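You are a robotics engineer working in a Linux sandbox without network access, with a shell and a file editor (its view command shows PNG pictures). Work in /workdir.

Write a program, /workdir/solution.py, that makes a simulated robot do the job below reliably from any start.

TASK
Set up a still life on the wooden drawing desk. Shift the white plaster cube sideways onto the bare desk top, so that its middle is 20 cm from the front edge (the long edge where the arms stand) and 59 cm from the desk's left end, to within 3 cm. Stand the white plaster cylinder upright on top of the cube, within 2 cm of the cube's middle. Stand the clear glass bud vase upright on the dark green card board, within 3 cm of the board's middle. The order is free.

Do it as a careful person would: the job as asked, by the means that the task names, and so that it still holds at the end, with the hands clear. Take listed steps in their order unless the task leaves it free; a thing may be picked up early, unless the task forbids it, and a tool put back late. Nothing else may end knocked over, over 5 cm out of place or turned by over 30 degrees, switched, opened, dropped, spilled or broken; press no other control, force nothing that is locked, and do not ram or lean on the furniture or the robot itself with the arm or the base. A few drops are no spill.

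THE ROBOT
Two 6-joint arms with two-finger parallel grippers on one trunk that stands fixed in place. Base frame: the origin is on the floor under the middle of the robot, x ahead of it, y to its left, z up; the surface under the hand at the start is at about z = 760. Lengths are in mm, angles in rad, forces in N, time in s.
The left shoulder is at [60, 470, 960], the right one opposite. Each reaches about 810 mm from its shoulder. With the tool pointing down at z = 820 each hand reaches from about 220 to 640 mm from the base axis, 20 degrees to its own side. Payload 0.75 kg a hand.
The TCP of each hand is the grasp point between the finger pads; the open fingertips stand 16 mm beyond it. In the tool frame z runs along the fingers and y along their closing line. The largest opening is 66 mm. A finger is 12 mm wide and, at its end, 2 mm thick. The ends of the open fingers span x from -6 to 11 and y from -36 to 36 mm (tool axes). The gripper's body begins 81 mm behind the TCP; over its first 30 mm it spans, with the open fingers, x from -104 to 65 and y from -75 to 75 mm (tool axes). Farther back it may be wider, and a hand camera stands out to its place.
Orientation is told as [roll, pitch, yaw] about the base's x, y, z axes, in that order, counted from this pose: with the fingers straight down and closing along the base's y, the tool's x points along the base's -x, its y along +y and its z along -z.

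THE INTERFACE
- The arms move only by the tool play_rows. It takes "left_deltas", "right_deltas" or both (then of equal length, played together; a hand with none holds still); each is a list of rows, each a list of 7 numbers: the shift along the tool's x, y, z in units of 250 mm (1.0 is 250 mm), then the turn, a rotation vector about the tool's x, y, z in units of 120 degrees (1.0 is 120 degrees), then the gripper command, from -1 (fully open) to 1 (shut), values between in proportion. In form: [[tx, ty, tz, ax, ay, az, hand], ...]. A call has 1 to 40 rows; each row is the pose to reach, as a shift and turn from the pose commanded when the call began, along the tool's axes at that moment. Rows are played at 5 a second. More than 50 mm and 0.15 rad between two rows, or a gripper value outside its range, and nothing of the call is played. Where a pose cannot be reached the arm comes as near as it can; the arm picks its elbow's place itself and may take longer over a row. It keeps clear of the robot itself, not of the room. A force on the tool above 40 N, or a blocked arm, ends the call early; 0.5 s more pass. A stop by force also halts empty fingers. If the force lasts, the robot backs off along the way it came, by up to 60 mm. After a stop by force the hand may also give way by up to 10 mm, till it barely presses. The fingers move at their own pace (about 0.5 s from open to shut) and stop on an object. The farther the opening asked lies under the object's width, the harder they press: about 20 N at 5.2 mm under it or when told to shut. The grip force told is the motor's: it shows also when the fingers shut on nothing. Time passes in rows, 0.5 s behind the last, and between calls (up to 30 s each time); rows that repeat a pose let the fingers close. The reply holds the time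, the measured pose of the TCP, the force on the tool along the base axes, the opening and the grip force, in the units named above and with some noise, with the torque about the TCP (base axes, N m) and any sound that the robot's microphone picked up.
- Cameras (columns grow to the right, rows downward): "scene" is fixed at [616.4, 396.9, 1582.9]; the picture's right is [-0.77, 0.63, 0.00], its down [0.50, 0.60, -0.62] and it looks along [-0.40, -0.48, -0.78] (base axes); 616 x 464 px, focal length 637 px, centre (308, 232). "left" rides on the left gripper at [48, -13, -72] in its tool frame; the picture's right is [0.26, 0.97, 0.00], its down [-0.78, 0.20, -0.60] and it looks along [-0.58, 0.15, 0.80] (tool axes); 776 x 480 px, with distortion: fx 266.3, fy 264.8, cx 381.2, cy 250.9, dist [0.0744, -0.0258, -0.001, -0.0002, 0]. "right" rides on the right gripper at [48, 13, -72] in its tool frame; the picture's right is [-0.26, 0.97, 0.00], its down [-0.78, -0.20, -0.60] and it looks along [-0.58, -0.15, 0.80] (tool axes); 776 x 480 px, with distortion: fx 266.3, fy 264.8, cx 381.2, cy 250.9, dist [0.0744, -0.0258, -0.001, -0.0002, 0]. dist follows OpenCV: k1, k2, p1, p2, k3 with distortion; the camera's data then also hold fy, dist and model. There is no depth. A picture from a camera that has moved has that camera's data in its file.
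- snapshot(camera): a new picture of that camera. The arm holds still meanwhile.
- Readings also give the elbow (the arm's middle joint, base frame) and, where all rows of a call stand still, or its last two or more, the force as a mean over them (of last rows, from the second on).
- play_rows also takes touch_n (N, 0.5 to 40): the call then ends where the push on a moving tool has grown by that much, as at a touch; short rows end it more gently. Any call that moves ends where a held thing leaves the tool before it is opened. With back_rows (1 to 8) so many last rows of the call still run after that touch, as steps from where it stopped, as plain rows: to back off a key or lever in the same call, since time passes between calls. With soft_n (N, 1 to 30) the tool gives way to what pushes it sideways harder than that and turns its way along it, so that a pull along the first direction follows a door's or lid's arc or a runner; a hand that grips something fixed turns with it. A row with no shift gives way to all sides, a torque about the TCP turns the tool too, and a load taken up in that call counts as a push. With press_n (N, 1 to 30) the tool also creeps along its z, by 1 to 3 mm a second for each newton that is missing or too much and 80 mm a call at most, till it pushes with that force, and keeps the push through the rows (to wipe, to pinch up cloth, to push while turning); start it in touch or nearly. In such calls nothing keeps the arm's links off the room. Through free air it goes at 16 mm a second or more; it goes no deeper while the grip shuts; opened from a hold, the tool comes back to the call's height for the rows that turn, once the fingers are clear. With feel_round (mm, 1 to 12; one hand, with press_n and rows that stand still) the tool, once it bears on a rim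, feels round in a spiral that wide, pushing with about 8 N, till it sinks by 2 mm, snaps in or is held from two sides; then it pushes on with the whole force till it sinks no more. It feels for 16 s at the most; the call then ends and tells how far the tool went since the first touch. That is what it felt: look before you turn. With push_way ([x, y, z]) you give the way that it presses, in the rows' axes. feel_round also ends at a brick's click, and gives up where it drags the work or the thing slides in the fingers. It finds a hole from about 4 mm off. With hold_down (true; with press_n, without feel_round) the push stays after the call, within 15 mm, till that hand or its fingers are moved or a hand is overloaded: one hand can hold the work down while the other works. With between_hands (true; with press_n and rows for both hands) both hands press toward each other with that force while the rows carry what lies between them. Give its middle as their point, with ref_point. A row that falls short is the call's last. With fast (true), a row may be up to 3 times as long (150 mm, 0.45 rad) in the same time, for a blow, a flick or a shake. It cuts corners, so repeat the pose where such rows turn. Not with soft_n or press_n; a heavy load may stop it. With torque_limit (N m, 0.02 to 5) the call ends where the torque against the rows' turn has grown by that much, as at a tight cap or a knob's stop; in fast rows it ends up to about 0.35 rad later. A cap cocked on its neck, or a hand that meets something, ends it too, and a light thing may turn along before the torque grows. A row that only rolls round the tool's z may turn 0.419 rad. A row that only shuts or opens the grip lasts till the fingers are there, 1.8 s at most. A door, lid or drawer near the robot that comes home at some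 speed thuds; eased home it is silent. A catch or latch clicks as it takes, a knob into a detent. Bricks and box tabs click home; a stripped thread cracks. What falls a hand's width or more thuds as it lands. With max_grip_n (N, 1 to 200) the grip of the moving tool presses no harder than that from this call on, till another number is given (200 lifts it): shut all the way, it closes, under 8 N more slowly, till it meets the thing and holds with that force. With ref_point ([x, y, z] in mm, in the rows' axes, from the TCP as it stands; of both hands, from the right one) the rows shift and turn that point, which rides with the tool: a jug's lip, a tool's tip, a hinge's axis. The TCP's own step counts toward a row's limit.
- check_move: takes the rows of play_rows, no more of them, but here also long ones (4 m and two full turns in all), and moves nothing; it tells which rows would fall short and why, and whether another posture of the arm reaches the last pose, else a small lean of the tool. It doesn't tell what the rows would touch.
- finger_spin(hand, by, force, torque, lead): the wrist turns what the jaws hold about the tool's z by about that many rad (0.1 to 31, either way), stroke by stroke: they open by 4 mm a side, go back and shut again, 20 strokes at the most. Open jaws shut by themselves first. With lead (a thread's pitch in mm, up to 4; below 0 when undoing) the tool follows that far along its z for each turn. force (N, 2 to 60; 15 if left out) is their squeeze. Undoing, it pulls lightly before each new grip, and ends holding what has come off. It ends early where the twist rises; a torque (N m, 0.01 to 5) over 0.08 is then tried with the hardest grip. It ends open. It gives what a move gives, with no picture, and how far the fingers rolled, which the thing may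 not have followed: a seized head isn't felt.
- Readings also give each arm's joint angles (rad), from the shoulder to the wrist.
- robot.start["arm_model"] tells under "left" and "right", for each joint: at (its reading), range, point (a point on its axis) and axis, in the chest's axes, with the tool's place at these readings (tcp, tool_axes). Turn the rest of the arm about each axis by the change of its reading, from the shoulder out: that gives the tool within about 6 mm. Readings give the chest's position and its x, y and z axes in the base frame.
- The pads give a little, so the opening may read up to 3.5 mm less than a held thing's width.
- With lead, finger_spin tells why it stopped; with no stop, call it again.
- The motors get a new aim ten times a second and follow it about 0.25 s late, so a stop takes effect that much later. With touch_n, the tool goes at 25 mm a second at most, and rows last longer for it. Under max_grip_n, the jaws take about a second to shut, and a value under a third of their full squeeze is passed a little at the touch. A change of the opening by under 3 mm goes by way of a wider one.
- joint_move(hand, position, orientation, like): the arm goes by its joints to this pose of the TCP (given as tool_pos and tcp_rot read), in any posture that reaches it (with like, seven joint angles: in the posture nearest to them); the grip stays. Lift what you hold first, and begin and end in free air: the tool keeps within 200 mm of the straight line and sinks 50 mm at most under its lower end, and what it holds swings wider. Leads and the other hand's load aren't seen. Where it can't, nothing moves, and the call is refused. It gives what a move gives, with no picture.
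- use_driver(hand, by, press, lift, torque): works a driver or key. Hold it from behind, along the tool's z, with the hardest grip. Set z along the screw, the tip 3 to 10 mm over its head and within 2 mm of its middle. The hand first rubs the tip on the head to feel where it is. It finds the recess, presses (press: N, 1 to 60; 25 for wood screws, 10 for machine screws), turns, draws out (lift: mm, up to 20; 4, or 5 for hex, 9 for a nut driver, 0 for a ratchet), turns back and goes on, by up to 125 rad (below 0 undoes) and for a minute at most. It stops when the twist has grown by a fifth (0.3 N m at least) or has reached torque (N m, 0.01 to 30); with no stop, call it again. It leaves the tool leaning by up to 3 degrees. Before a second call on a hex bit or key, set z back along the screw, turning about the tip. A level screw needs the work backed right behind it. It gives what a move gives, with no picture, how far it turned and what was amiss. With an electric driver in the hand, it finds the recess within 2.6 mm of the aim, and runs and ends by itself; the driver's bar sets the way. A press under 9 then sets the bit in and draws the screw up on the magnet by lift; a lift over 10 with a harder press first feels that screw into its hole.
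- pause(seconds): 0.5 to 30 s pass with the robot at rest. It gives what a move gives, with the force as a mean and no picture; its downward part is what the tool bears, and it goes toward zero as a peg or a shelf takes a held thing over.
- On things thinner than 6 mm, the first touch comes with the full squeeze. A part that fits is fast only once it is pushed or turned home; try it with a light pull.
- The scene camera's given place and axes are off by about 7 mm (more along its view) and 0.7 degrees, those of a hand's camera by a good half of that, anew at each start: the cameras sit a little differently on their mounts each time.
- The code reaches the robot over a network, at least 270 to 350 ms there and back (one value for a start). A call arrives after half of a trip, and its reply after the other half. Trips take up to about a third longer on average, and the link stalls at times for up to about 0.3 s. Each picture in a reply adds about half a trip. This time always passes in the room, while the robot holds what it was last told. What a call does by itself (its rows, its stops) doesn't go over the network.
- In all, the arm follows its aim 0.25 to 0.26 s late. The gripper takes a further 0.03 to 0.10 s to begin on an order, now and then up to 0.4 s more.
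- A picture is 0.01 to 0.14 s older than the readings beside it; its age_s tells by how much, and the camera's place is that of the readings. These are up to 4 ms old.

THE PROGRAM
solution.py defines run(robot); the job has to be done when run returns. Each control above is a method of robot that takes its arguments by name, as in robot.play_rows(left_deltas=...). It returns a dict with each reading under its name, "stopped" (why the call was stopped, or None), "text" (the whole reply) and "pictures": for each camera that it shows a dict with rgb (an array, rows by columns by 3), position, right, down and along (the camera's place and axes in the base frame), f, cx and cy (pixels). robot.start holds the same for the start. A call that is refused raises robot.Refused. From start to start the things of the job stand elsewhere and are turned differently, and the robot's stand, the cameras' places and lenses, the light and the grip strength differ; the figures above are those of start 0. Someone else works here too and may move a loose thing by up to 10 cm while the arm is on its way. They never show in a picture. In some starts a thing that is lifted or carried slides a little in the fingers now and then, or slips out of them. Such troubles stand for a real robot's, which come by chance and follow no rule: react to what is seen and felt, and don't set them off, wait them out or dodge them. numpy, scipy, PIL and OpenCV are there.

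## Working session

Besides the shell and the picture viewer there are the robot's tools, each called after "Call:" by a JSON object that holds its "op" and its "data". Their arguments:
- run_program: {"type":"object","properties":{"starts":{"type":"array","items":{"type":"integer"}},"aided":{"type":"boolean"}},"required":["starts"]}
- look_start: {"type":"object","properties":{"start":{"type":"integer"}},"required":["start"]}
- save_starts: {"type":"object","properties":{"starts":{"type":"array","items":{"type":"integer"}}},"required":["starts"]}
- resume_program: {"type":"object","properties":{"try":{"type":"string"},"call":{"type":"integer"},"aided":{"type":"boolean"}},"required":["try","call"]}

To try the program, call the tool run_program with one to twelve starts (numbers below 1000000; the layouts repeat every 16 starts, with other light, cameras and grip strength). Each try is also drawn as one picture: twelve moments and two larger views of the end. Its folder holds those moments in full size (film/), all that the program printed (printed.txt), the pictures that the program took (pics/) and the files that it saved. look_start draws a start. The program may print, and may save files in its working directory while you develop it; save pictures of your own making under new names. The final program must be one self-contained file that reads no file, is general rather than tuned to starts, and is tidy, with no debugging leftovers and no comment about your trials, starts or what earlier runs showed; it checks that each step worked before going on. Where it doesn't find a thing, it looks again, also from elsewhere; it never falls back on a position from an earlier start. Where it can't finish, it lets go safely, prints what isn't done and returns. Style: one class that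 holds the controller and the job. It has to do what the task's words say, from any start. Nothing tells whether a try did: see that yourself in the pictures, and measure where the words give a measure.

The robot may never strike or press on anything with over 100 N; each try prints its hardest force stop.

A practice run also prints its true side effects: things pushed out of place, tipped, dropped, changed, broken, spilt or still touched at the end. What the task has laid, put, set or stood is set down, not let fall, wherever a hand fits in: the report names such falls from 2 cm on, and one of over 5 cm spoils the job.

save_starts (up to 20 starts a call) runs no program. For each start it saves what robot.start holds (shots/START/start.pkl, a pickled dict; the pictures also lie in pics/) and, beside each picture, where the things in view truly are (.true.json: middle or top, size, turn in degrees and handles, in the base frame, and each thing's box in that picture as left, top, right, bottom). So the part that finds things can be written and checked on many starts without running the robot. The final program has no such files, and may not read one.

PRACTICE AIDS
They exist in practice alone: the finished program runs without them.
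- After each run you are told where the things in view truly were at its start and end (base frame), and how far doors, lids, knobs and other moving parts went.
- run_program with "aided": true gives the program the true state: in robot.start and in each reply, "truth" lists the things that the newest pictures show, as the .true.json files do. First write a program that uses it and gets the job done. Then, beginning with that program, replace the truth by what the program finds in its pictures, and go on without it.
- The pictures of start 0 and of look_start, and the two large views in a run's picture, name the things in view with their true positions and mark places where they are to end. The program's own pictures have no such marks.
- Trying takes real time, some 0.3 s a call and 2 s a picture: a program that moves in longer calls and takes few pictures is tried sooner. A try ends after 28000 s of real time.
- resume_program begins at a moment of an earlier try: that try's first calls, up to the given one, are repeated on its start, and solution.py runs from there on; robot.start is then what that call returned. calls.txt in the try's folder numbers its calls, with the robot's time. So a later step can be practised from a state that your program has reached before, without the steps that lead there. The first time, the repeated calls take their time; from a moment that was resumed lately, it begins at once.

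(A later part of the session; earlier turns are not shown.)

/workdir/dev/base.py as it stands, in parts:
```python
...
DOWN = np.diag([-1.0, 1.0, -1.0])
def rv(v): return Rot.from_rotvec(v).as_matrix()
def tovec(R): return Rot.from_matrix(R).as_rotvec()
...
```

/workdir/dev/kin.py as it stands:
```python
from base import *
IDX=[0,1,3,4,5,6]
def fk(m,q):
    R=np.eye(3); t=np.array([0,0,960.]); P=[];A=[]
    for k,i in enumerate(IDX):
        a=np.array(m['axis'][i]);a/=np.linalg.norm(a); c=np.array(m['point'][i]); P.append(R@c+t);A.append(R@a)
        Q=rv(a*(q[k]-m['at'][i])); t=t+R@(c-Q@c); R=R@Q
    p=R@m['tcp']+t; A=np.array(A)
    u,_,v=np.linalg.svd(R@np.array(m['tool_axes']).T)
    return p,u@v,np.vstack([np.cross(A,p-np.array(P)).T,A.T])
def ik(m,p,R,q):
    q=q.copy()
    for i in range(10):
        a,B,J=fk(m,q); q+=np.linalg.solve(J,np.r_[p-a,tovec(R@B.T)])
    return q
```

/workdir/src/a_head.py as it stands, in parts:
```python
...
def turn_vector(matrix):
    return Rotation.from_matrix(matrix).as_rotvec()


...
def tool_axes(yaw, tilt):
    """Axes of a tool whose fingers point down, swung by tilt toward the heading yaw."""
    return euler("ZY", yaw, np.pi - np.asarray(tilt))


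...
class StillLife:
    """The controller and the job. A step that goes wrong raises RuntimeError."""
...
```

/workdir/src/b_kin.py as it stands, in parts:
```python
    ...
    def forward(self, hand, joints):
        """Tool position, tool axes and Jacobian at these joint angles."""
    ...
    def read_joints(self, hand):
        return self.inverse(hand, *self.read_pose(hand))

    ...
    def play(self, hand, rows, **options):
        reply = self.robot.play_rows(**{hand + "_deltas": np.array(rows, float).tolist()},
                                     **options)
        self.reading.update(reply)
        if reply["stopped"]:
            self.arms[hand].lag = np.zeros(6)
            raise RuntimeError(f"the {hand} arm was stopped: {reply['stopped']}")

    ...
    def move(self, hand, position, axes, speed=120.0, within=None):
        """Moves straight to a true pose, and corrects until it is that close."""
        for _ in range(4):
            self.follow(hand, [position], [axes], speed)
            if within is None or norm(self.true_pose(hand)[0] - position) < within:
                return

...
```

Call:
{"op": "run_program", "data": {"starts": [1,2,5,8,13,15], "aided": true}}

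```text
start 1: the program ran to its end; ended at 87 s after 43 calls; force stops 0; side effects: none; picture: runs/004_start1/film.png
truly, at the start (base frame, mm): plaster cube middle [480.0, -160.0, 792.0], turned -90.0 degrees; desk front strip top [405.0, -115.0, 760.0], turned -90.0 degrees; plaster cylinder middle [384.0, 106.0, 810.0], turned 166.0 degrees; bud vase middle [525.0, 202.0, 835.0], turned -16.0 degrees; mount board middle [480.0, -160.0, 761.0], turned -90.0 degrees; push pin middle [605.0, 154.0, 773.0], turned -90.0 degrees; push pin middle [588.0, -79.0, 773.0], turned -90.0 degrees
truly, at the end (base frame, mm): plaster cube middle [480.0, -160.0, 792.0], turned -90.0 degrees; desk front strip top [405.0, -115.0, 760.0], turned -90.0 degrees; plaster cylinder middle [384.0, 106.0, 810.0], turned 166.0 degrees; bud vase middle [525.0, 202.0, 835.0], turned -16.0 degrees; mount board middle [480.0, -160.0, 761.0], turned -90.0 degrees; tool drawer middle [475.0, -420.0, 665.0], slid to 0.0 (shut 0.0, open 300.0); wing nut middle [630.0, 517.0, 816.0], turned -90.0 degrees; push pin middle [588.0, -211.0, 773.0], turned -90.0 degrees
truly, parts that move: pen drawer slides from 0 (shut) to 300 (open) mm: 0 at the start, 0 to 0 on the way, 0 at the end; tool drawer slides from 0 (shut) to 300 (open) mm: 0 at the start, 0 to 0 on the way, 0 at the end
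ERR left [ 340.  440. 1060.] [ 1.4  0.9 -3.3] lagsign [ 1  1 -1  1  1  1] short [-12.7  -8.6   2.8  13.1   5.  -18.3]
ERR left [340. 530. 870.] [-3.6 -1.9 -2. ] lagsign [ 1  1  1 -1 -1 -1] short [ -3.8  -0.  -12.3 -10.6  -2.5   0.2]
ERR left [ 350.  400. 1000.] [ 0.8 -1.3  3.8] lagsign [-1 -1 -1 -1 -1  1] short [-10.4  -8.1  -4.6  10.5  -1.    0.9]
ERR left [ 330.  220. 1080.] [ 0.9  0.3 -6. ] lagsign [-1  1 -1  1  1 -1] short [ -5.2 -12.    5.4 -13.7  -0.1  -9.1]
ERR left [ 360.   30. 1020.] [-1.5 -0.4 -0.4] lagsign [-1  1 -1 -1  1  1] short [ -1.8  -5.1  -8.1  -2.7 -11.2  -0.1]
ERR left [ 300.  380. 1020.] [-2.   0.2 -1.2] lagsign [ 1 -1  1 -1  1  1] short [-16.4 -14.9 -17.6 -24.   14.7 -18.3]
ERR right [ 340. -330. 1040.] [-1.4 -0.8 -1.8] lagsign [-1 -1  1  1 -1 -1] short [ -8.8  -1.3  -7.4 -13.3  -0.8  -8.8]
ERR right [ 340. -130. 1060.] [ 1.8  0.8 -3.8] lagsign [ 1  1 -1 -1  1  1] short [ -4.5 -15.4 -10.  -14.4  -7.4  -1.1]
ERR right [ 480. -200.  942.] [ 0.4  2.7 -1.2] lagsign [-1  1 -1  1 -1 -1] short [ -2.2  -1.8   2.3 -16.8 -11.3  -2.7]
ERR right [ 480. -206.  900.] [-2.4 -1.5 -1.3] lagsign [-1 -1  1  1 -1 -1] short [ 1.   0.1 -1.5  9.4 10.1  6.9]
ERR right [ 480. -194.  873.] [-1.5  0.8 -1.5] lagsign [ 1  1  1  1 -1 -1] short [  0.2  -1.   -6.  -11.4  -3.   -7.9]
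ERR right [ 480. -185.  854.] [ 3.2 -0.   2.4] lagsign [ 1  1 -1  1 -1 -1] short [ 2.7  0.6 -7.  -0.3 -1.5 -4.4]
ERR right [ 380.  -40. 1020.] [-0.1  0.1 -1.9] lagsign [ 1  1 -1 -1  1  1] short [ -5.   -7.   -6.2 -12.8  -8.1  -2.2]
ERR right [ 300. -380. 1020.] [-3.4  0.2  1.2] lagsign [-1 -1  1  1  1 -1] short [ -9.9 -20.2 -13.6 -19.4   5.9  -8.1]
ERR left [ 525.  202. 1010.] [ 4.4 -2.2 -7. ] lagsign [-1  1 -1  1  1 -1] short [ -3.6 -32.3 -31.3 -12.1 -16.1  -2.2]
ERR left [508. 212. 988.] [ 0.9 -0.2  0.8] lagsign [ 1  1 -1 -1  1  1] short [-2.7 -0.9 -3.6 -5.9  0.8 -5.2]
ERR left [495. 219. 941.] [-2.4  1.  -2.6] lagsign [-1 -1  1  1 -1 -1] short [ -3.2  -0.8  -7.7 -11.2   1.8  -8.3]
ERR left [ 384.  106. 1010.] [ 0.7 -0.7  1.9] lagsign [-1  1 -1 -1  1  1] short [-2.6  0.5 -4.5  7.6 -0.1  2.7]
ERR left [371. 120. 938.] [-0.1  1.5 -1.5] lagsign [ 1  1  1 -1  1  1] short [-2.1 -0.4 -4.2 -0.3  0.1 -1.8]
ERR left [361. 132. 891.] [-0.1 -0.1  0.2] lagsign [-1 -1  1 -1 -1 -1] short [ -2.1  -0.7  -0.8   9.8  -1.5 -19. ]
ERR left [ 300.  380. 1020.] [0.8 0.3 3.4] lagsign [ 1 -1 -1  1  1  1] short [-10.1 -13.3   0.8  10.7   7.8 -22. ]

start 2: the program ran to its end; ended at 84 s after 43 calls; force stops 0; side effects: none; picture: runs/004_start2/film.png
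truly, at the start (base frame, mm): plaster cube middle [430.0, -110.0, 792.0], turned -90.0 degrees; desk front strip top [355.0, -65.0, 760.0], turned -90.0 degrees; plaster cylinder middle [329.0, 142.0, 810.0], turned -12.0 degrees; bud vase middle [543.0, 133.0, 835.0], turned 112.0 degrees; mount board middle [430.0, -110.0, 761.0], turned -90.0 degrees; push pin middle [538.0, -161.0, 773.0], turned -90.0 degrees; push pin middle [538.0, -29.0, 773.0], turned -90.0 degrees; push pin middle [555.0, 203.0, 773.0], turned -90.0 degrees; pencil study sheet middle [635.0, -95.0, 760.0], its own corners [[530.0, -21.0, 760.0], [530.0, -169.0, 760.0], [740.0, -169.0, 760.0], [740.0, -21.0, 760.0]], 100% lying open; eraser middle [600.0, 45.0, 766.0], turned -20.0 degrees; pen drawer middle [426.0, 240.0, 665.0], slid to 0.0 (shut 0.0, open 300.0)
truly, at the end (base frame, mm): plaster cube middle [430.0, -110.0, 792.0], turned -90.0 degrees; desk front strip top [355.0, -65.0, 760.0], turned -90.0 degrees; plaster cylinder middle [329.0, 142.0, 810.0], turned -12.0 degrees; bud vase middle [543.0, 133.0, 835.0], turned 112.0 degrees; mount board middle [430.0, -110.0, 761.0], turned -90.0 degrees; push pin middle [555.0, 203.0, 773.0], turned -90.0 degrees; wing nut middle [580.0, 567.0, 816.0], turned -90.0 degrees; push pin middle [538.0, -161.0, 773.0], turned -90.0 degrees; mount board middle [550.0, -585.0, 761.0], turned -87.0 degrees; spare sheet middle [660.0, -335.0, 760.0], its own corners [[509.0, -234.0, 760.0], [514.0, -444.0, 760.0], [811.0, -436.0, 760.0], [806.0, -226.0, 760.0]], 100% lying open
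truly, parts that move: pen drawer slides from 0 (shut) to 300 (open) mm: 0 at the start, 0 to 0 on the way, 0 at the end; desk lamp switch turns from -22 (shut) to 22 (open) degrees: -22 at the start, -22 to -22 on the way, -22 at the end
ERR left [ 340.  440. 1060.] [-0.3 -0.6 -1.9] lagsign [ 1  1 -1  1  1  1] short [-8.2 -3.8  3.7 15.1  0.4 -7.6]
ERR left [290. 580. 870.] [-1.   0.1 -3.1] lagsign [ 1  1  1  1 -1  1] short [ -3.  -10.6  -1.    1.3  -2.8 -10.8]
ERR left [ 350.  400. 1000.] [2.1 0.  3.1] lagsign [-1 -1 -1 -1 -1  1] short [-5.3 -5.3 -5.  10.7 -4.6 12.8]
ERR left [ 330.  220. 1080.] [ 0.8 -0.6 -5.9] lagsign [-1  1 -1  1  1 -1] short [ -4.9 -17.8  -2.1  -9.7  -7.6  -3.6]
ERR left [ 360.   30. 1020.] [-0.5 -2.1 -0.9] lagsign [-1  1 -1 -1  1  1] short [ -2.1  -8.5 -11.4  -2.2  -5.1   1.2]
ERR left [ 300.  380. 1020.] [-2.9  2.4  1.5] lagsign [ 1 -1  1 -1  1  1] short [-17.2 -20.9 -12.9 -15.4   3.3 -20.4]
ERR right [ 340. -330. 1040.] [-3.1 -0.6 -0.5] lagsign [-1 -1  1  1 -1 -1] short [ -4.2 -12.1 -14.4 -10.9  -5.8  -5. ]
ERR right [ 340. -130. 1060.] [ 3.   2.5 -3.6] lagsign [ 1  1 -1 -1  1  1] short [ -5.  -25.4 -25.6 -14.9 -15.2  -5.5]
ERR right [ 430. -150.  942.] [1.  0.4 1.5] lagsign [-1  1 -1  1 -1 -1] short [ -6.4   5.2   4.5 -14.8  -9.9  -8.4]
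ERR right [ 430. -156.  900.] [-2.2 -2.5 -4.6] lagsign [-1 -1  1  1 -1 -1] short [-2.4  7.2 -2.3  2.9 10.9 -4. ]
ERR right [ 430. -144.  873.] [-0.1  2.1  2.1] lagsign [ 1  1 -1  1 -1 -1] short [-3.9  1.4 -5.1  1.8  2.1  4.2]
ERR right [ 430. -135.  854.] [ 0.9  1.4 -0.2] lagsign [ 1  1 -1  1 -1 -1] short [-1.8 -2.5 -3.1 -0.1 -4.4  1.6]
ERR right [ 380.  -40. 1020.] [ 0.9 -1.8 -2.4] lagsign [ 1  1 -1 -1  1  1] short [  0.1  -1.    5.5  -9.    0.1 -12.3]
ERR right [ 300. -380. 1020.] [-0.7 -3.1  0.5] lagsign [-1 -1  1  1  1 -1] short [-26.3 -12.9 -10.  -20.5   6.2 -33.8]
ERR left [ 543.  133. 1010.] [ 5.4 -1.3 -8.4] lagsign [-1  1 -1  1  1 -1] short [ -0.4 -44.  -53.4 -11.5 -28.5  -0.3]
ERR left [527. 144. 988.] [-0.4 -3.   0.9] lagsign [-1  1 -1 -1  1 -1] short [ -0.6  -1.   -4.  -11.9   3.5   0. ]
ERR left [514. 153. 941.] [-1.8  1.9 -3.5] lagsign [-1 -1  1  1 -1 -1] short [ -1.8   3.6  -0.5 -11.6  13.4  -2.6]
ERR left [ 329.  142. 1010.] [-2.1  2.7  1.3] lagsign [-1 -1  1 -1  1 -1] short [ -2.8 -19.5 -22.3   7.6  16.7 -10.4]
ERR left [317. 157. 938.] [3.5 1.  0.2] lagsign [ 1  1  1 -1  1  1] short [ -8.2  -8.9  13.6   0.2 -13.2 -11.1]
ERR left [307. 169. 891.] [-0.9 -2.  -0.3] lagsign [-1 -1  1 -1 -1 -1] short [ -8.9   0.5  -6.3  24.3 -19.1 -39.2]
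ERR left [ 300.  380. 1020.] [ 2.6 -0.5  4.5] lagsign [ 1 -1 -1  1  1  1] short [ -7.   -5.1  -9.8   7.5   2.7 -20. ]

start 5: the program ran to its end; ended at 85 s after 43 calls; force stops 0; side effects: none; picture: runs/004_start5/film.png
truly, at the start (base frame, mm): plaster cube middle [480.0, -160.0, 792.0], turned -90.0 degrees; desk front strip top [405.0, -115.0, 760.0], turned -90.0 degrees; plaster cylinder middle [382.0, 65.0, 810.0], turned 55.0 degrees; bud vase middle [462.0, 161.0, 835.0], turned -104.0 degrees; mount board middle [480.0, -160.0, 761.0], turned -90.0 degrees; push pin middle [605.0, 153.0, 773.0], turned -90.0 degrees; pen drawer middle [476.0, 190.0, 665.0], slid to 0.0 (shut 0.0, open 300.0); push pin middle [588.0, -211.0, 773.0], turned -90.0 degrees; push pin middle [588.0, -79.0, 773.0], turned -90.0 degrees; eraser middle [650.0, -5.0, 766.0], turned -20.0 degrees
truly, at the end (base frame, mm): plaster cube middle [480.0, -160.0, 792.0], turned -90.0 degrees; desk front strip top [405.0, -115.0, 760.0], turned -90.0 degrees; plaster cylinder middle [382.0, 65.0, 810.0], turned 55.0 degrees; bud vase middle [462.0, 161.0, 835.0], turned -104.0 degrees; mount board middle [480.0, -160.0, 761.0], turned -90.0 degrees; tool drawer middle [475.0, -420.0, 665.0], slid to 0.0 (shut 0.0, open 300.0); wing nut middle [630.0, 517.0, 816.0], turned -90.0 degrees; push pin middle [588.0, -211.0, 773.0], turned -90.0 degrees; pen drawer middle [476.0, 190.0, 665.0], slid to 0.0 (shut 0.0, open 300.0)
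truly, parts that move: pen drawer slides from 0 (shut) to 300 (open) mm: 0 at the start, 0 to 0 on the way, 0 at the end; tool drawer slides from 0 (shut) to 300 (open) mm: 0 at the start, 0 to 0 on the way, 0 at the end
ERR left [ 340.  440. 1060.] [ 0.4  1.1 -2.1] lagsign [ 1  1 -1  1  1  1] short [-10.7  -5.2   2.5   9.7   1.2 -13.2]
ERR left [340. 530. 870.] [-2.8 -3.  -2.9] lagsign [ 1  1  1 -1 -1 -1] short [ -1.8  -5.7  -8.7 -14.1  -0.9   1. ]
ERR left [ 350.  400. 1000.] [ 0.4 -0.3  3.2] lagsign [-1 -1 -1 -1 -1  1] short [-10.4 -10.7   0.1  14.9  -4.5   6.8]
ERR left [ 330.  220. 1080.] [-0.2  0.3 -5. ] lagsign [-1  1 -1  1  1 -1] short [-4.2 -5.6  9.7 -8.2  3.7 -3.1]
ERR left [ 360.   30. 1020.] [-1.4 -1.7 -2.1] lagsign [-1  1 -1 -1  1  1] short [ -3.5 -11.9 -14.1  -1.1 -12.7  -0.2]
ERR left [ 300.  380. 1020.] [-2.7  1.3  0.6] lagsign [ 1 -1  1 -1  1  1] short [-11.4 -19.5 -14.8 -13.1   8.2 -12.4]
ERR right [ 340. -330. 1040.] [-1.8  0.7 -1.6] lagsign [-1 -1  1  1 -1 -1] short [ -2.7  -4.3  -9.9 -11.4  -6.5  -1.6]
ERR right [ 340. -130. 1060.] [ 2.  -1.5 -3.3] lagsign [ 1  1 -1 -1  1  1] short [ -0.2  -9.1  -2.3 -13.   -5.9  -3. ]
ERR right [ 480. -200.  942.] [ 0.3  3.5 -1.1] lagsign [-1  1 -1  1 -1 -1] short [ -0.6  -9.7 -11.7 -16.1   3.9  -9.3]
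ERR right [ 480. -206.  900.] [-2.3 -0.6 -2. ] lagsign [-1 -1  1  1 -1 -1] short [ 1.  -1.  -8.   0.8 -0.7  2.1]
ERR right [ 480. -194.  873.] [2.  1.6 2. ] lagsign [ 1  1 -1  1 -1 -1] short [ -1.5  -2.  -10.4   1.7   2.7  -1. ]
ERR right [ 480. -185.  854.] [-1.6 -1.3 -2. ] lagsign [ 1  1  1  1 -1 -1] short [  3.    1.2 -10.9  -9.1  -4.8 -12.3]
ERR right [ 380.  -40. 1020.] [ 1.6  1.5 -0.9] lagsign [ 1  1 -1 -1  1  1] short [ -6.6 -13.1 -18.5 -20.4 -10.8 -13.9]
ERR right [ 300. -380. 1020.] [-1.5 -0.5  0.8] lagsign [-1 -1  1  1  1 -1] short [-19.6  -9.8  -6.5 -25.6   1.5 -21.3]
ERR left [ 462.  161. 1010.] [ 6.  -1.6 -5.4] lagsign [-1  1 -1  1 -1 -1] short [  2.6 -27.9 -25.4  -5.8   6.5   2.4]
ERR left [447. 173. 988.] [-1.3 -0.9  0.8] lagsign [-1  1 -1 -1  1 -1] short [-0.3  0.1 -2.7 -7.2 -5.3  1.5]
ERR left [434. 182. 941.] [-1.5  1.5 -0.7] lagsign [-1 -1  1  1 -1 -1] short [ -2.6  -3.7  -6.4 -13.5   0.8  -8.6]
ERR left [ 382.   65. 1010.] [ 1.  -0.5  0.1] lagsign [-1  1 -1 -1  1  1] short [ 0.8 -0.4  0.2  0.4  5.6 -7.1]
ERR left [370.  80. 938.] [-2.3  2.1 -3.1] lagsign [-1  1  1 -1  1 -1] short [-0.6 -2.1 -5.6 -0.8 -7.8 -7.3]
ERR left [360.  92. 891.] [ 0.4 -2.1  2.4] lagsign [-1 -1  1 -1 -1  1] short [-1.8 -1.7  3.6 -1.4 -3.1 -5.6]
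ERR left [ 300.  380. 1020.] [0.8 2.4 2.5] lagsign [ 1 -1 -1  1  1  1] short [-21.2 -15.2   5.5  15.   10.2 -20.2]

start 8: the program ran to its end; ended at 80 s after 39 calls; force stops 0; side effects: none; picture: runs/004_start8/film.png
truly, at the start (base frame, mm): plaster cube middle [430.0, -160.0, 792.0], turned -90.0 degrees; desk front strip top [355.0, -115.0, 760.0], turned -90.0 degrees; plaster cylinder middle [411.0, 111.0, 810.0], turned -96.0 degrees; bud vase middle [513.0, 2.0, 835.0], turned 151.0 degrees; mount board middle [430.0, -160.0, 761.0], turned -90.0 degrees; push pin middle [555.0, 154.0, 773.0], turned -90.0 degrees; push pin middle [538.0, -211.0, 773.0], turned -90.0 degrees; push pin middle [538.0, -79.0, 773.0], turned -90.0 degrees; eraser middle [600.0, -5.0, 766.0], turned -20.0 degrees; pencil study sheet middle [635.0, -145.0, 760.0], its own corners [[530.0, -71.0, 760.0], [530.0, -219.0, 760.0], [740.0, -219.0, 760.0], [740.0, -71.0, 760.0]], 100% lying open
truly, at the end (base frame, mm): plaster cube middle [430.0, -160.0, 792.0], turned -90.0 degrees; desk front strip top [355.0, -115.0, 760.0], turned -90.0 degrees; plaster cylinder middle [411.0, 111.0, 810.0], turned -96.0 degrees; bud vase middle [513.0, 2.0, 835.0], turned 151.0 degrees; mount board middle [430.0, -160.0, 761.0], turned -90.0 degrees; wing nut middle [580.0, 517.0, 816.0], turned -90.0 degrees; push pin middle [538.0, -211.0, 773.0], turned -90.0 degrees; push pin middle [555.0, 154.0, 773.0], turned -90.0 degrees; mount board middle [550.0, -635.0, 761.0], turned -87.0 degrees; spare sheet middle [660.0, -385.0, 760.0], its own corners [[509.0, -284.0, 760.0], [514.0, -494.0, 760.0], [811.0, -486.0, 760.0], [806.0, -276.0, 760.0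]], 100% lying open
ERR left [ 340.  440. 1060.] [ 0.7  1.6 -1.8] lagsign [ 1  1 -1  1  1  1] short [-11.4  -6.1   0.5   7.9  -0.1 -16.1]
ERR left [290. 530. 870.] [-1.4 -2.8 -2.1] lagsign [ 1  1  1  1 -1  1] short [  0.5  -1.5  -8.7  11.5  -7.  -10.5]
ERR left [ 350.  400. 1000.] [ 0.9 -1.   2.4] lagsign [-1 -1 -1 -1 -1  1] short [-7.2 -2.8 -5.3  7.1  0.9 11.9]
ERR left [ 330.  220. 1080.] [ 2.5  0.8 -4.6] lagsign [-1  1 -1  1  1 -1] short [  1.  -16.7  -5.1  -9.7  -8.3   0.4]
ERR left [ 360.   30. 1020.] [-1.  -2.4 -1. ] lagsign [-1  1 -1 -1  1  1] short [ -5.1 -12.1 -17.5   2.7 -11.6   5.4]
ERR left [ 300.  380. 1020.] [-1.6  1.6 -1.1] lagsign [ 1 -1  1 -1  1  1] short [-22.4 -16.7 -18.8 -24.2  16.2 -28.2]
ERR right [ 340. -330. 1040.] [-2.1  0.4 -1.1] lagsign [-1 -1  1  1 -1 -1] short [ -5.4  -8.1 -12.3 -15.   -8.5  -6.7]
ERR right [ 340. -130. 1060.] [ 3.4 -1.  -5.6] lagsign [ 1  1 -1 -1  1  1] short [  1.3 -16.   -4.8 -13.5  -4.9   6.6]
ERR right [ 430. -200.  942.] [-3.   0.9 -3.1] lagsign [-1  1  1  1 -1 -1] short [ -0.5  -1.5  -8.8 -14.2  -2.4  -4.1]
ERR right [ 430. -206.  900.] [ 0.4 -0.3  1.5] lagsign [-1  1  1  1 -1 -1] short [-0.3  5.4 -3.3  0.2 -5.1  0.5]
ERR right [ 430. -194.  873.] [-1.7 -0.4 -0.9] lagsign [ 1  1  1  1 -1 -1] short [-1.7 -0.5 -1.1  5.1  5.   6. ]
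ERR right [ 430. -185.  854.] [4.9 2.7 4.2] lagsign [ 1  1 -1  1 -1 -1] short [  2.   -2.  -16.9  -5.6   3.1  -2. ]
ERR right [ 380.  -40. 1020.] [-2.1 -1.3 -3.8] lagsign [ 1  1 -1 -1  1  1] short [ -7.9   0.7  12.4 -16.9  -0.1  -8.5]
ERR right [ 300. -380. 1020.] [-2.4  1.3  0.6] lagsign [-1 -1  1  1  1 -1] short [-12.  -11.2  -8.3 -25.9   3.1 -17.8]
skip left [ 513.    2. 1010.] -45.93307352321846 20
skip left [499.71508154  15.72481642 988.32885283] -45.93307352321846 10
ERR left [489.  27. 941.] [  4.7   0.1 -10.6] lagsign [-1  1 -1  1  1 -1] short [  1.4 -37.7 -39.3 -16.7 -28.1   0.6]
ERR left [ 411.  111. 1010.] [-2.4  1.7 -2.6] lagsign [ 1 -1  1 -1  1 -1] short [ -0.8  -8.8 -21.5  -5.2  12.7  -6.9]
ERR left [398. 125. 938.] [2.5 2.  1.4] lagsign [1 1 1 1 1 1] short [ -5.5   2.    1.4  -2.9  -0.8 -12.4]
ERR left [387. 136. 891.] [-1.6 -2.8  0.1] lagsign [-1 -1  1 -1 -1 -1] short [ -5.5   1.6   1.6  -7.1  -2.5 -12.7]
ERR left [ 300.  380. 1020.] [1.5 0.8 3.7] lagsign [ 1 -1 -1  1  1  1] short [ -5.6 -11.5  -2.    1.2   6.8 -12.4]

start 13: the program ran to its end; ended at 87 s after 43 calls; force stops 0; side effects: none; picture: runs/004_start13/film.png
truly, at the start (base frame, mm): plaster cube middle [430.0, -160.0, 792.0], turned -90.0 degrees; desk front strip top [355.0, -115.0, 760.0], turned -90.0 degrees; plaster cylinder middle [323.0, 17.0, 810.0], turned 60.0 degrees; bud vase middle [422.0, 97.0, 835.0], turned -99.0 degrees; mount board middle [430.0, -160.0, 761.0], turned -90.0 degrees; push pin middle [555.0, 154.0, 773.0], turned -90.0 degrees; push pin middle [538.0, -79.0, 773.0], turned -90.0 degrees; eraser middle [600.0, -5.0, 766.0], turned -20.0 degrees; push pin middle [538.0, -211.0, 773.0], turned -90.0 degrees; pencil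 study sheet middle [635.0, -145.0, 760.0], its own corners [[530.0, -71.0, 760.0], [530.0, -219.0, 760.0], [740.0, -219.0, 760.0], [740.0, -71.0, 760.0]], 100% lying open
truly, at the end (base frame, mm): plaster cube middle [430.0, -160.0, 792.0], turned -90.0 degrees; desk front strip top [355.0, -115.0, 760.0], turned -90.0 degrees; plaster cylinder middle [323.0, 17.0, 810.0], turned 60.0 degrees; bud vase middle [422.0, 97.0, 835.0], turned -99.0 degrees; mount board middle [430.0, -160.0, 761.0], turned -90.0 degrees; push pin middle [538.0, -211.0, 773.0], turned -90.0 degrees; push pin middle [555.0, 154.0, 773.0], turned -90.0 degrees; mount board middle [550.0, -635.0, 761.0], turned -87.0 degrees; spare sheet middle [660.0, -385.0, 760.0], its own corners [[509.0, -284.0, 760.0], [514.0, -494.0, 760.0], [811.0, -486.0, 760.0], [806.0, -276.0, 760.0]], 100% lying open
ERR left [ 340.  440. 1060.] [-0.8  2.3  0.2] lagsign [ 1 -1 -1  1  1  1] short [-16.1  -3.9   3.8  11.8   0.5 -17.8]
ERR left [290. 530. 870.] [-2.1 -1.9 -3.6] lagsign [ 1  1  1  1 -1  1] short [ 0.9 -9.6 -6.7  5.5 -4.9 -3.1]
ERR left [ 350.  400. 1000.] [ 1.5 -0.3  2.8] lagsign [-1 -1 -1 -1 -1  1] short [-3.9 -4.  -5.4  6.3 -1.3  3.5]
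ERR left [ 330.  220. 1080.] [ 1.6 -0.5 -4.9] lagsign [-1  1 -1  1  1 -1] short [ -2.9 -15.9  -3.   -9.2  -4.8  -7.6]
ERR left [ 360.   30. 1020.] [-1.8 -0.7 -2.1] lagsign [-1  1 -1 -1  1  1] short [-3.6 -3.4  0.6  0.  -2.7  2.1]
ERR left [ 300.  380. 1020.] [-1.5  0.3  0.9] lagsign [ 1 -1  1 -1  1  1] short [-11.  -14.5  -9.8 -15.5   7.9 -14.4]
ERR right [ 340. -330. 1040.] [-1.3  0.4 -0.4] lagsign [-1 -1  1  1 -1 -1] short [-1.1 -3.5 -5.  -6.4 -2.1  0.6]
ERR right [ 340. -130. 1060.] [ 1.7 -0.  -4.6] lagsign [ 1  1 -1 -1  1  1] short [ -4.  -10.8  -0.5 -15.4  -0.4   2.4]
ERR right [ 430. -200.  942.] [-2.2  0.2 -2.5] lagsign [-1  1  1  1 -1 -1] short [ -1.5  -1.3  -7.  -11.1  -1.   -0.9]
ERR right [ 430. -206.  900.] [0.8 0.8 0.9] lagsign [-1  1  1  1 -1 -1] short [ 0.4 -1.1  4.7 -0.6  2.1 -1.6]
ERR right [ 430. -194.  873.] [-0.8  0.3 -0. ] lagsign [ 1  1  1  1 -1 -1] short [-1.1  2.2 -4.2 -2.8 -3.5 -3.5]
ERR right [ 430. -185.  854.] [1.6 1.  1.2] lagsign [ 1  1 -1  1 -1 -1] short [-0.2 -1.2 -6.5  0.9  1.5 -2. ]
ERR right [ 380.  -40. 1020.] [ 1.6 -0.4 -1.1] lagsign [ 1  1 -1 -1  1  1] short [ 0.4 -6.5 -7.5 -6.7 -6.  -2.4]
ERR right [ 300. -380. 1020.] [-4.3  0.3  2.1] lagsign [-1 -1  1  1  1 -1] short [ -7.3 -18.4  -8.6 -17.9  -4.6  -5. ]
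ERR left [ 422.   97. 1010.] [ 4.2 -1.  -7.3] lagsign [-1  1 -1  1  1 -1] short [  2.2 -26.8 -20.1  -6.4 -10.3   6.7]
ERR left [409. 111. 988.] [-1.3 -1.5  0.8] lagsign [-1  1 -1 -1  1 -1] short [-3.2  0.7 -1.4 -1.9 -0.6 -6. ]
ERR left [398. 122. 941.] [ 1.7  3.6 -1.2] lagsign [ 1 -1  1  1 -1  1] short [ -7.2  -1.1  -4.8  -2.   -0.2 -15.5]
ERR left [ 323.   17. 1010.] [-0.1 -2.5  2. ] lagsign [-1  1 -1 -1  1  1] short [-2.8 -2.5 -8.9  0.7  0.5  7.4]
ERR left [313.  34. 938.] [-0.   1.3 -3.2] lagsign [ 1  1  1 -1  1  1] short [-1.9 -7.1  1.8 -1.7 -7.2  2.2]
ERR left [305.  47. 891.] [ 0.4 -0.8  1. ] lagsign [-1 -1  1  1 -1  1] short [-1.4 -1.6 -1.6 -7.  -7.4 -0.4]
ERR left [ 300.  380. 1020.] [-0.7  2.   2.7] lagsign [ 1 -1 -1  1  1  1] short [-23.7 -15.2   4.7  22.4   2.3 -21.3]

start 15: the program ran to its end; ended at 86 s after 43 calls; force stops 0; side effects: none; picture: runs/004_start15/film.png
truly, at the start (base frame, mm): plaster cube middle [430.0, -60.0, 792.0], turned -90.0 degrees; desk front strip top [355.0, -15.0, 760.0], turned -90.0 degrees; plaster cylinder middle [311.0, 182.0, 810.0], turned -28.0 degrees; bud vase middle [458.0, 196.0, 835.0], turned 164.0 degrees; mount board middle [430.0, -60.0, 761.0], turned -90.0 degrees; push pin middle [538.0, -111.0, 773.0], turned -90.0 degrees; push pin middle [538.0, 21.0, 773.0], turned -90.0 degrees; pencil study sheet middle [635.0, -45.0, 760.0], its own corners [[530.0, 29.0, 760.0], [530.0, -119.0, 760.0], [740.0, -119.0, 760.0], [740.0, 29.0, 760.0]], 100% lying open; tool drawer middle [425.0, -320.0, 665.0], slid to 0.0 (shut 0.0, open 300.0); eraser middle [600.0, 95.0, 766.0], turned -20.0 degrees; spare sheet middle [660.0, -285.0, 760.0], its own corners [[509.0, -184.0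, 760.0], [514.0, -394.0, 760.0], [811.0, -386.0, 760.0], [806.0, -176.0, 760.0]], 100% lying open
truly, at the end (base frame, mm): plaster cube middle [430.0, -60.0, 792.0], turned -90.0 degrees; desk front strip top [355.0, -15.0, 760.0], turned -90.0 degrees; plaster cylinder middle [311.0, 182.0, 810.0], turned -28.0 degrees; bud vase middle [458.0, 196.0, 835.0], turned 164.0 degrees; mount board middle [430.0, -60.0, 761.0], turned -90.0 degrees; push pin middle [555.0, 254.0, 773.0], turned -90.0 degrees; tool drawer middle [425.0, -320.0, 665.0], slid to 0.0 (shut 0.0, open 300.0); mount board middle [550.0, -535.0, 761.0], turned -87.0 degrees; push pin middle [538.0, -111.0, 773.0], turned -90.0 degrees; ruler middle [660.0, -425.0, 761.0], turned -2.0 degrees
truly, parts that move: tool drawer slides from 0 (shut) to 300 (open) mm: 0 at the start, 0 to 0 on the way, 0 at the end; pen drawer slides from 0 (shut) to 300 (open) mm: 0 at the start, 0 to 0 on the way, 0 at the end
ERR left [ 340.  440. 1060.] [ 1.3  1.2 -2.5] lagsign [ 1  1 -1  1  1  1] short [-12.1  -8.1   0.6  10.8   2.3 -12.4]
ERR left [290. 630. 870.] [ 1.  -0.4 -1.6] lagsign [ 1  1 -1  1 -1  1] short [ -0.2  -6.7  -2.9   4.7  -1.2 -13.7]
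ERR left [ 350.  400. 1000.] [-0.5 -2.8  0.9] lagsign [-1 -1 -1 -1  1  1] short [-14.7   3.1  -6.3   8.   -8.   23.6]
ERR left [ 330.  220. 1080.] [ 0.8  0.3 -4.7] lagsign [-1  1 -1  1  1 -1] short [ -6.8  -6.1   8.5 -16.5   5.8  -7.9]
ERR left [ 360.   30. 1020.] [-0.7 -0.4 -1.8] lagsign [-1  1 -1 -1  1  1] short [-0.3 -5.6 -4.1 -3.4 -5.6  0.4]
ERR left [ 300.  380. 1020.] [-1.8  1.2  0.3] lagsign [ 1 -1  1 -1  1  1] short [-18.  -15.8 -13.1 -20.7   8.9 -22.6]
ERR right [ 340. -330. 1040.] [-1.8 -3.  -0.2] lagsign [-1 -1  1 -1  1 -1] short [-7.3 -5.6 -6.5  1.9 -5.2 -9.2]
ERR right [ 340. -130. 1060.] [ 2.7  2.9 -1.4] lagsign [ 1  1 -1 -1  1  1] short [ -5.7 -17.1 -20.7 -14.   -6.4  -7.4]
ERR right [ 430. -100.  942.] [-0.5  1.4 -0. ] lagsign [-1  1 -1  1 -1 -1] short [ -2.9  -4.5  -7.2 -14.7   5.4  -1.7]
ERR right [ 430. -106.  900.] [-1.6 -0.7 -3.9] lagsign [-1 -1  1  1 -1 -1] short [ 0.5  3.5 -7.2 -2.3 -3.5 -5.7]
ERR right [430. -94. 873.] [1.6 0.4 3.4] lagsign [ 1  1 -1  1 -1 -1] short [ 1.6  1.4 -9.7  2.2  9.   1.6]
ERR right [430. -85. 854.] [0.8 0.9 0.3] lagsign [ 1  1 -1  1 -1 -1] short [-0.2 -0.5 -1.  -2.4 -4.5 -4.1]
ERR right [ 380.  -40. 1020.] [-1.9 -0.2 -1.8] lagsign [ 1  1 -1 -1  1  1] short [ -7.8  -1.7   2.1 -14.1  -5.4  -7.4]
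ERR right [ 300. -380. 1020.] [-2.4  0.3  0.3] lagsign [-1 -1  1  1  1 -1] short [-17.1 -14.7 -12.4 -27.7   7.2 -23.3]
ERR left [ 458.  196. 1010.] [ 5.6 -1.7 -5.5] lagsign [-1  1 -1  1 -1 -1] short [ -2.3 -28.6 -24.5 -16.3   7.9  -0.3]
ERR left [442. 207. 988.] [-1.6 -0.7  0.6] lagsign [ 1  1 -1 -1  1 -1] short [-0.8  1.1 -0.8 -9.8 -5.3 -6.8]
ERR left [429. 216. 941.] [-0.3  3.2 -0.8] lagsign [ 1 -1  1  1 -1  1] short [ -6.2  -3.4  -6.2   2.9   0.7 -20.9]
ERR left [ 311.  182. 1010.] [ 0.  -3.1  3.2] lagsign [-1 -1 -1  1  1 -1] short [-13.1  -1.3  -6.7 -17.9   3.7 -25.8]
ERR left [298. 196. 938.] [-0.4  1.2 -4.1] lagsign [ 1  1  1 -1 -1  1] short [ -5.8  -8.3  -3.9  -9.7  -1.6 -11.4]
ERR left [288. 208. 891.] [0.5 0.3 2.3] lagsign [-1 -1  1  1 -1 -1] short [ -0.4  -8.6  -4.  -12.2  -5.8  -9.3]
ERR left [ 300.  380. 1020.] [ 1.2 -0.1 -0. ] lagsign [ 1  1 -1  1  1  1] short [-4.8 -8.4 -7.1  4.8 -5.5 -8.2]
```

```bash
cd /workdir; head -5 runs/004_start1/calls.txt | cut -c1-300; cat > dev/a.py <<'E'
from vis import *
from kin import *
from scipy.optimize import least_squares
np.set_printoptions(suppress=True,linewidth=200)
for s in(4,6):
  L=pickle.load(open(f'runs/003_start{s}/log.pkl','rb')); T=pickle.load(open(f'runs/003_start{s}/trace.pkl','rb'))
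  S=L[0][1];h='right'; m=S['arm_model'][h]
  for mode in('cc','mc','mm','cm'):
    def sim(x):
        q0=np.array(S[h+'_joint angles'])[IDX]; p=fk(m,q0)[0]+x[:3]; R=rv(x[3:6]/1000)@DOWN; D=[]; B=fk(m,q0)[1]
        for k,r in T:
            if not k or h+'_deltas' not in k: continue
            row=np.array(k[h+'_deltas'][-1]); p=p+(R if mode[0]=='c' else B)@row[:3]*250; R=rv((R if mode[1]=='c' else B)@row[3:6]*np.radians(120))@R
            q=np.array(r[h+'_joint angles'])[IDX]; a,B,J=fk(m,q); lag=np.linalg.solve(J,np.r_[p-a,tovec(R@B.T)])
            D.append((q-q0,lag*1000)); q0=q
        return np.array(D)
    def f(x):
        D=sim(x); return ((D[:,1]-np.sign(D[:,0])*x[6:12])*(abs(D[:,0])>.005)).ravel()
    so=least_squares(f,np.zeros(12)); print(s,mode,so.x.round(1),so.fun.reshape(-1,6).std(0).round(1))
E
python3 dev/a.py
```

```text
1 4.5 s play_rows
2 4.8 s snapshot
3 8.3 s play_rows
4 8.7 s snapshot
5 14.1 s play_rows
4 cc [ 1.  -0.5 -1.1 -7.8 17.7  2.4  2.  17.2  9.   2.9  3.9  3.8] [1.5 3.4 3.3 3.6 3.5 4.3]
4 mc [-1.6  0.2 -2.7 -8.5 18.6  2.9  2.  17.   9.   2.9  3.8  3.7] [1.4 3.5 3.6 3.6 3.5 4. ]
4 mm [-1.9  0.1 -3.1  2.6 12.3 -1.2  1.9 16.8  9.1  3.   3.9  3.8] [1.4 3.7 3.6 3.6 3.6 4. ]
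4 cm [ 0.7 -1.4 -0.3  1.6 11.8 -1.5  1.9 17.   9.1  3.1  4.1  3.9] [1.6 3.5 3.4 3.6 3.7 4.2]
6 cc [ 0.2 -0.3 -0.5 -5.7 14.7  0.6  3.1 20.3  8.8  3.6  3.9  4.4] [1.3 2.7 3.9 2.9 3.8 3.6]
6 mc [-0.6 -0.3 -0.6 -5.9 14.8  0.7  3.1 19.9  8.8  3.6  3.7  4.4] [1.4 2.9 4.  2.9 4.  3.5]
6 mm [-1.1 -0.4 -1.4 -2.6 13.6  2.   2.9 19.8  8.7  3.5  3.7  4.7] [1.4 3.  4.1 3.5 4.1 3.6]
6 cm [-0.2 -0.6 -0.1 -2.7 13.3  2.   2.9 20.   8.6  3.5  3.8  4.6] [1.3 2.9 4.  3.5 4.1 3.6]
```

```bash
cd /workdir; cat > src/z_id.py <<'E'

def run(robot):
    import pickle
    s = StillLife(robot); h='right'
    s.move(h,np.array([450,-180,930.]),tool_axes(np.pi/2,.4))
    aim=s.read_joints(h)+s.arms[h].lag; out=[]; a0=aim.copy()
    sg=np.array([1,1,-1,1,1,1.])
    def step(d,n=1):
        nonlocal aim
        o,F,_=s.forward(h,aim); rows=[]
        for a in np.linspace(aim,aim+d*sg/1000,n+1)[1:]:
            p,A,_=s.forward(h,a); rows.append([*(p-o)@F/250,*turn_vector(F.T@A)/np.radians(120),-1])
        aim=aim+d*sg/1000
        s.play(h,rows); out.append((d,(aim-a0)*sg*1000,(s.read_joints(h)-a0)*sg*1000))
    for d in [40,0,0]+[-4]*14+[4]*14+[-60,0,60,0,-60,60]: step(d,1 if abs(d)<10 else 4)
    pickle.dump(out,open('id.pkl','wb'))
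E
cat src/a_head.py src/b_kin.py src/c_vision.py src/z_id.py > solution.py
```

```text
(no output)
```

Call:
{"op": "run_program", "data": {"starts": [8], "aided": true}}

```text
start 8: the program ran to its end; ended at 48 s after 38 calls; force stops 0; side effects: none; picture: runs/005_start8/film.png
truly, at the start (base frame, mm): plaster cube middle [430.0, -160.0, 792.0], turned -90.0 degrees; desk front strip top [355.0, -115.0, 760.0], turned -90.0 degrees; plaster cylinder middle [411.0, 111.0, 810.0], turned -96.0 degrees; bud vase middle [513.0, 2.0, 835.0], turned 151.0 degrees; mount board middle [430.0, -160.0, 761.0], turned -90.0 degrees; push pin middle [555.0, 154.0, 773.0], turned -90.0 degrees; push pin middle [538.0, -211.0, 773.0], turned -90.0 degrees; push pin middle [538.0, -79.0, 773.0], turned -90.0 degrees; eraser middle [600.0, -5.0, 766.0], turned -20.0 degrees; pencil study sheet middle [635.0, -145.0, 760.0], its own corners [[530.0, -71.0, 760.0], [530.0, -219.0, 760.0], [740.0, -219.0, 760.0], [740.0, -71.0, 760.0]], 100% lying open
truly, at the end (base frame, mm): plaster cube middle [430.0, -160.0, 792.0], turned -90.0 degrees; desk front strip top [355.0, -115.0, 760.0], turned -90.0 degrees; plaster cylinder middle [411.0, 111.0, 810.0], turned -96.0 degrees; bud vase middle [513.0, 2.0, 835.0], turned 151.0 degrees; mount board middle [430.0, -160.0, 761.0], turned -90.0 degrees; push pin middle [538.0, -211.0, 773.0], turned -90.0 degrees; push pin middle [538.0, -79.0, 773.0], turned -90.0 degrees; pencil study sheet middle [635.0, -145.0, 760.0], its own corners [[530.0, -71.0, 760.0], [530.0, -219.0, 760.0], [740.0, -219.0, 760.0], [740.0, -71.0, 760.0]], 100% lying open; eraser middle [600.0, -5.0, 766.0],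 turned -20.0 degrees; push pin middle [732.0, -79.0, 773.0], turned -90.0 degrees; push pin middle [555.0, 154.0, 773.0], turned -90.0 degrees; spare sheet middle [660.0, -385.0, 760.0], its own corners [[509.0, -284.0, 760.0], [514.0, -494.0, 760.0], [811.0, -486.0, 760.0], [806.0, -276.0, 760.0]], 100% lying open; push pin middle [731.0, 7.0, 769.0], turned 160.0 degrees; pin dish middle [740.0, 0.0, 767.0], turned -90.0 degrees; push pin middle [749.0, -7.0, 769.0], turned 15.0 degrees; medium pencil middle [808.0, -164.0, 768.0], turned -179.0 degrees
```

```bash
cd /workdir; python3 -c "
import pickle,glob
for d,a,q in pickle.load(open(sorted(glob.glob('runs/*/id.pkl'))[-1],'rb')): print('%4d %4d |'%(d,round(a[0])),' '.join('%4d'%round(x) for x in a-q))
"
```

```text
  40   40 |    7   19   14    3    6   11
   0   40 |    6   19   13    3    6   10
   0   40 |    6   18   12    2    6   11
  -4   36 |    2   14    8   -2    1    7
  -4   32 |   -2   10    3    0   -4    3
  -4   28 |    0    7    0   -4   -4    7
  -4   24 |    1    2   -2   -6   -4    2
  -4   20 |   -1   -1   -2   -1    0    0
  -4   16 |    0   -6    1   -3    2    6
  -4   12 |    1  -10   -2   -9   -3   11
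  -4    8 |   -2  -12   -3   -2   -4    5
  -4    4 |   -3  -16   -1   -1    4   -1
  -4    0 |    0  -20   -3   -6    0   -1
  -4   -4 |   -1  -20   -3   -4   -2   -4
  -4   -8 |    0  -19   -3   -5    0    2
  -4  -12 |   -3  -22   -6    0   -5   -2
  -4  -16 |   -1  -22   -6   -4   -2    3
   4  -12 |    3  -16    1    2    1    7
   4   -8 |    5  -12    3    2    2    9
   4   -4 |    5   -7    7    5    3    8
   4    0 |    4   -2   12    7    7    8
   4    4 |    6    1   11   -1    4    9
   4    8 |    6    6   16    0    7    9
   4   12 |    3    9   12    6    8    6
   4   16 |    5   13   12    6    3    6
   4   20 |    6   17   11    5    3    8
   4   24 |    5   20   15    1    7   11
   4   28 |    6   18   10    3    2    8
   4   32 |    4   21   12    7    5    7
   4   36 |    3   18    9    9    3    3
   4   40 |    6   16    8    4    1    5
 -60  -20 |   -3  -21   -4   -2   -3    4
   0  -20 |   -2  -20   -4   -2   -3    4
  60   40 |    8   20   17    0    7   16
   0   40 |    7   19   15    0    7   11
 -60  -20 |    0  -19   -3   -7   -3    1
  60   40 |    2   18   12    6    7    1
```

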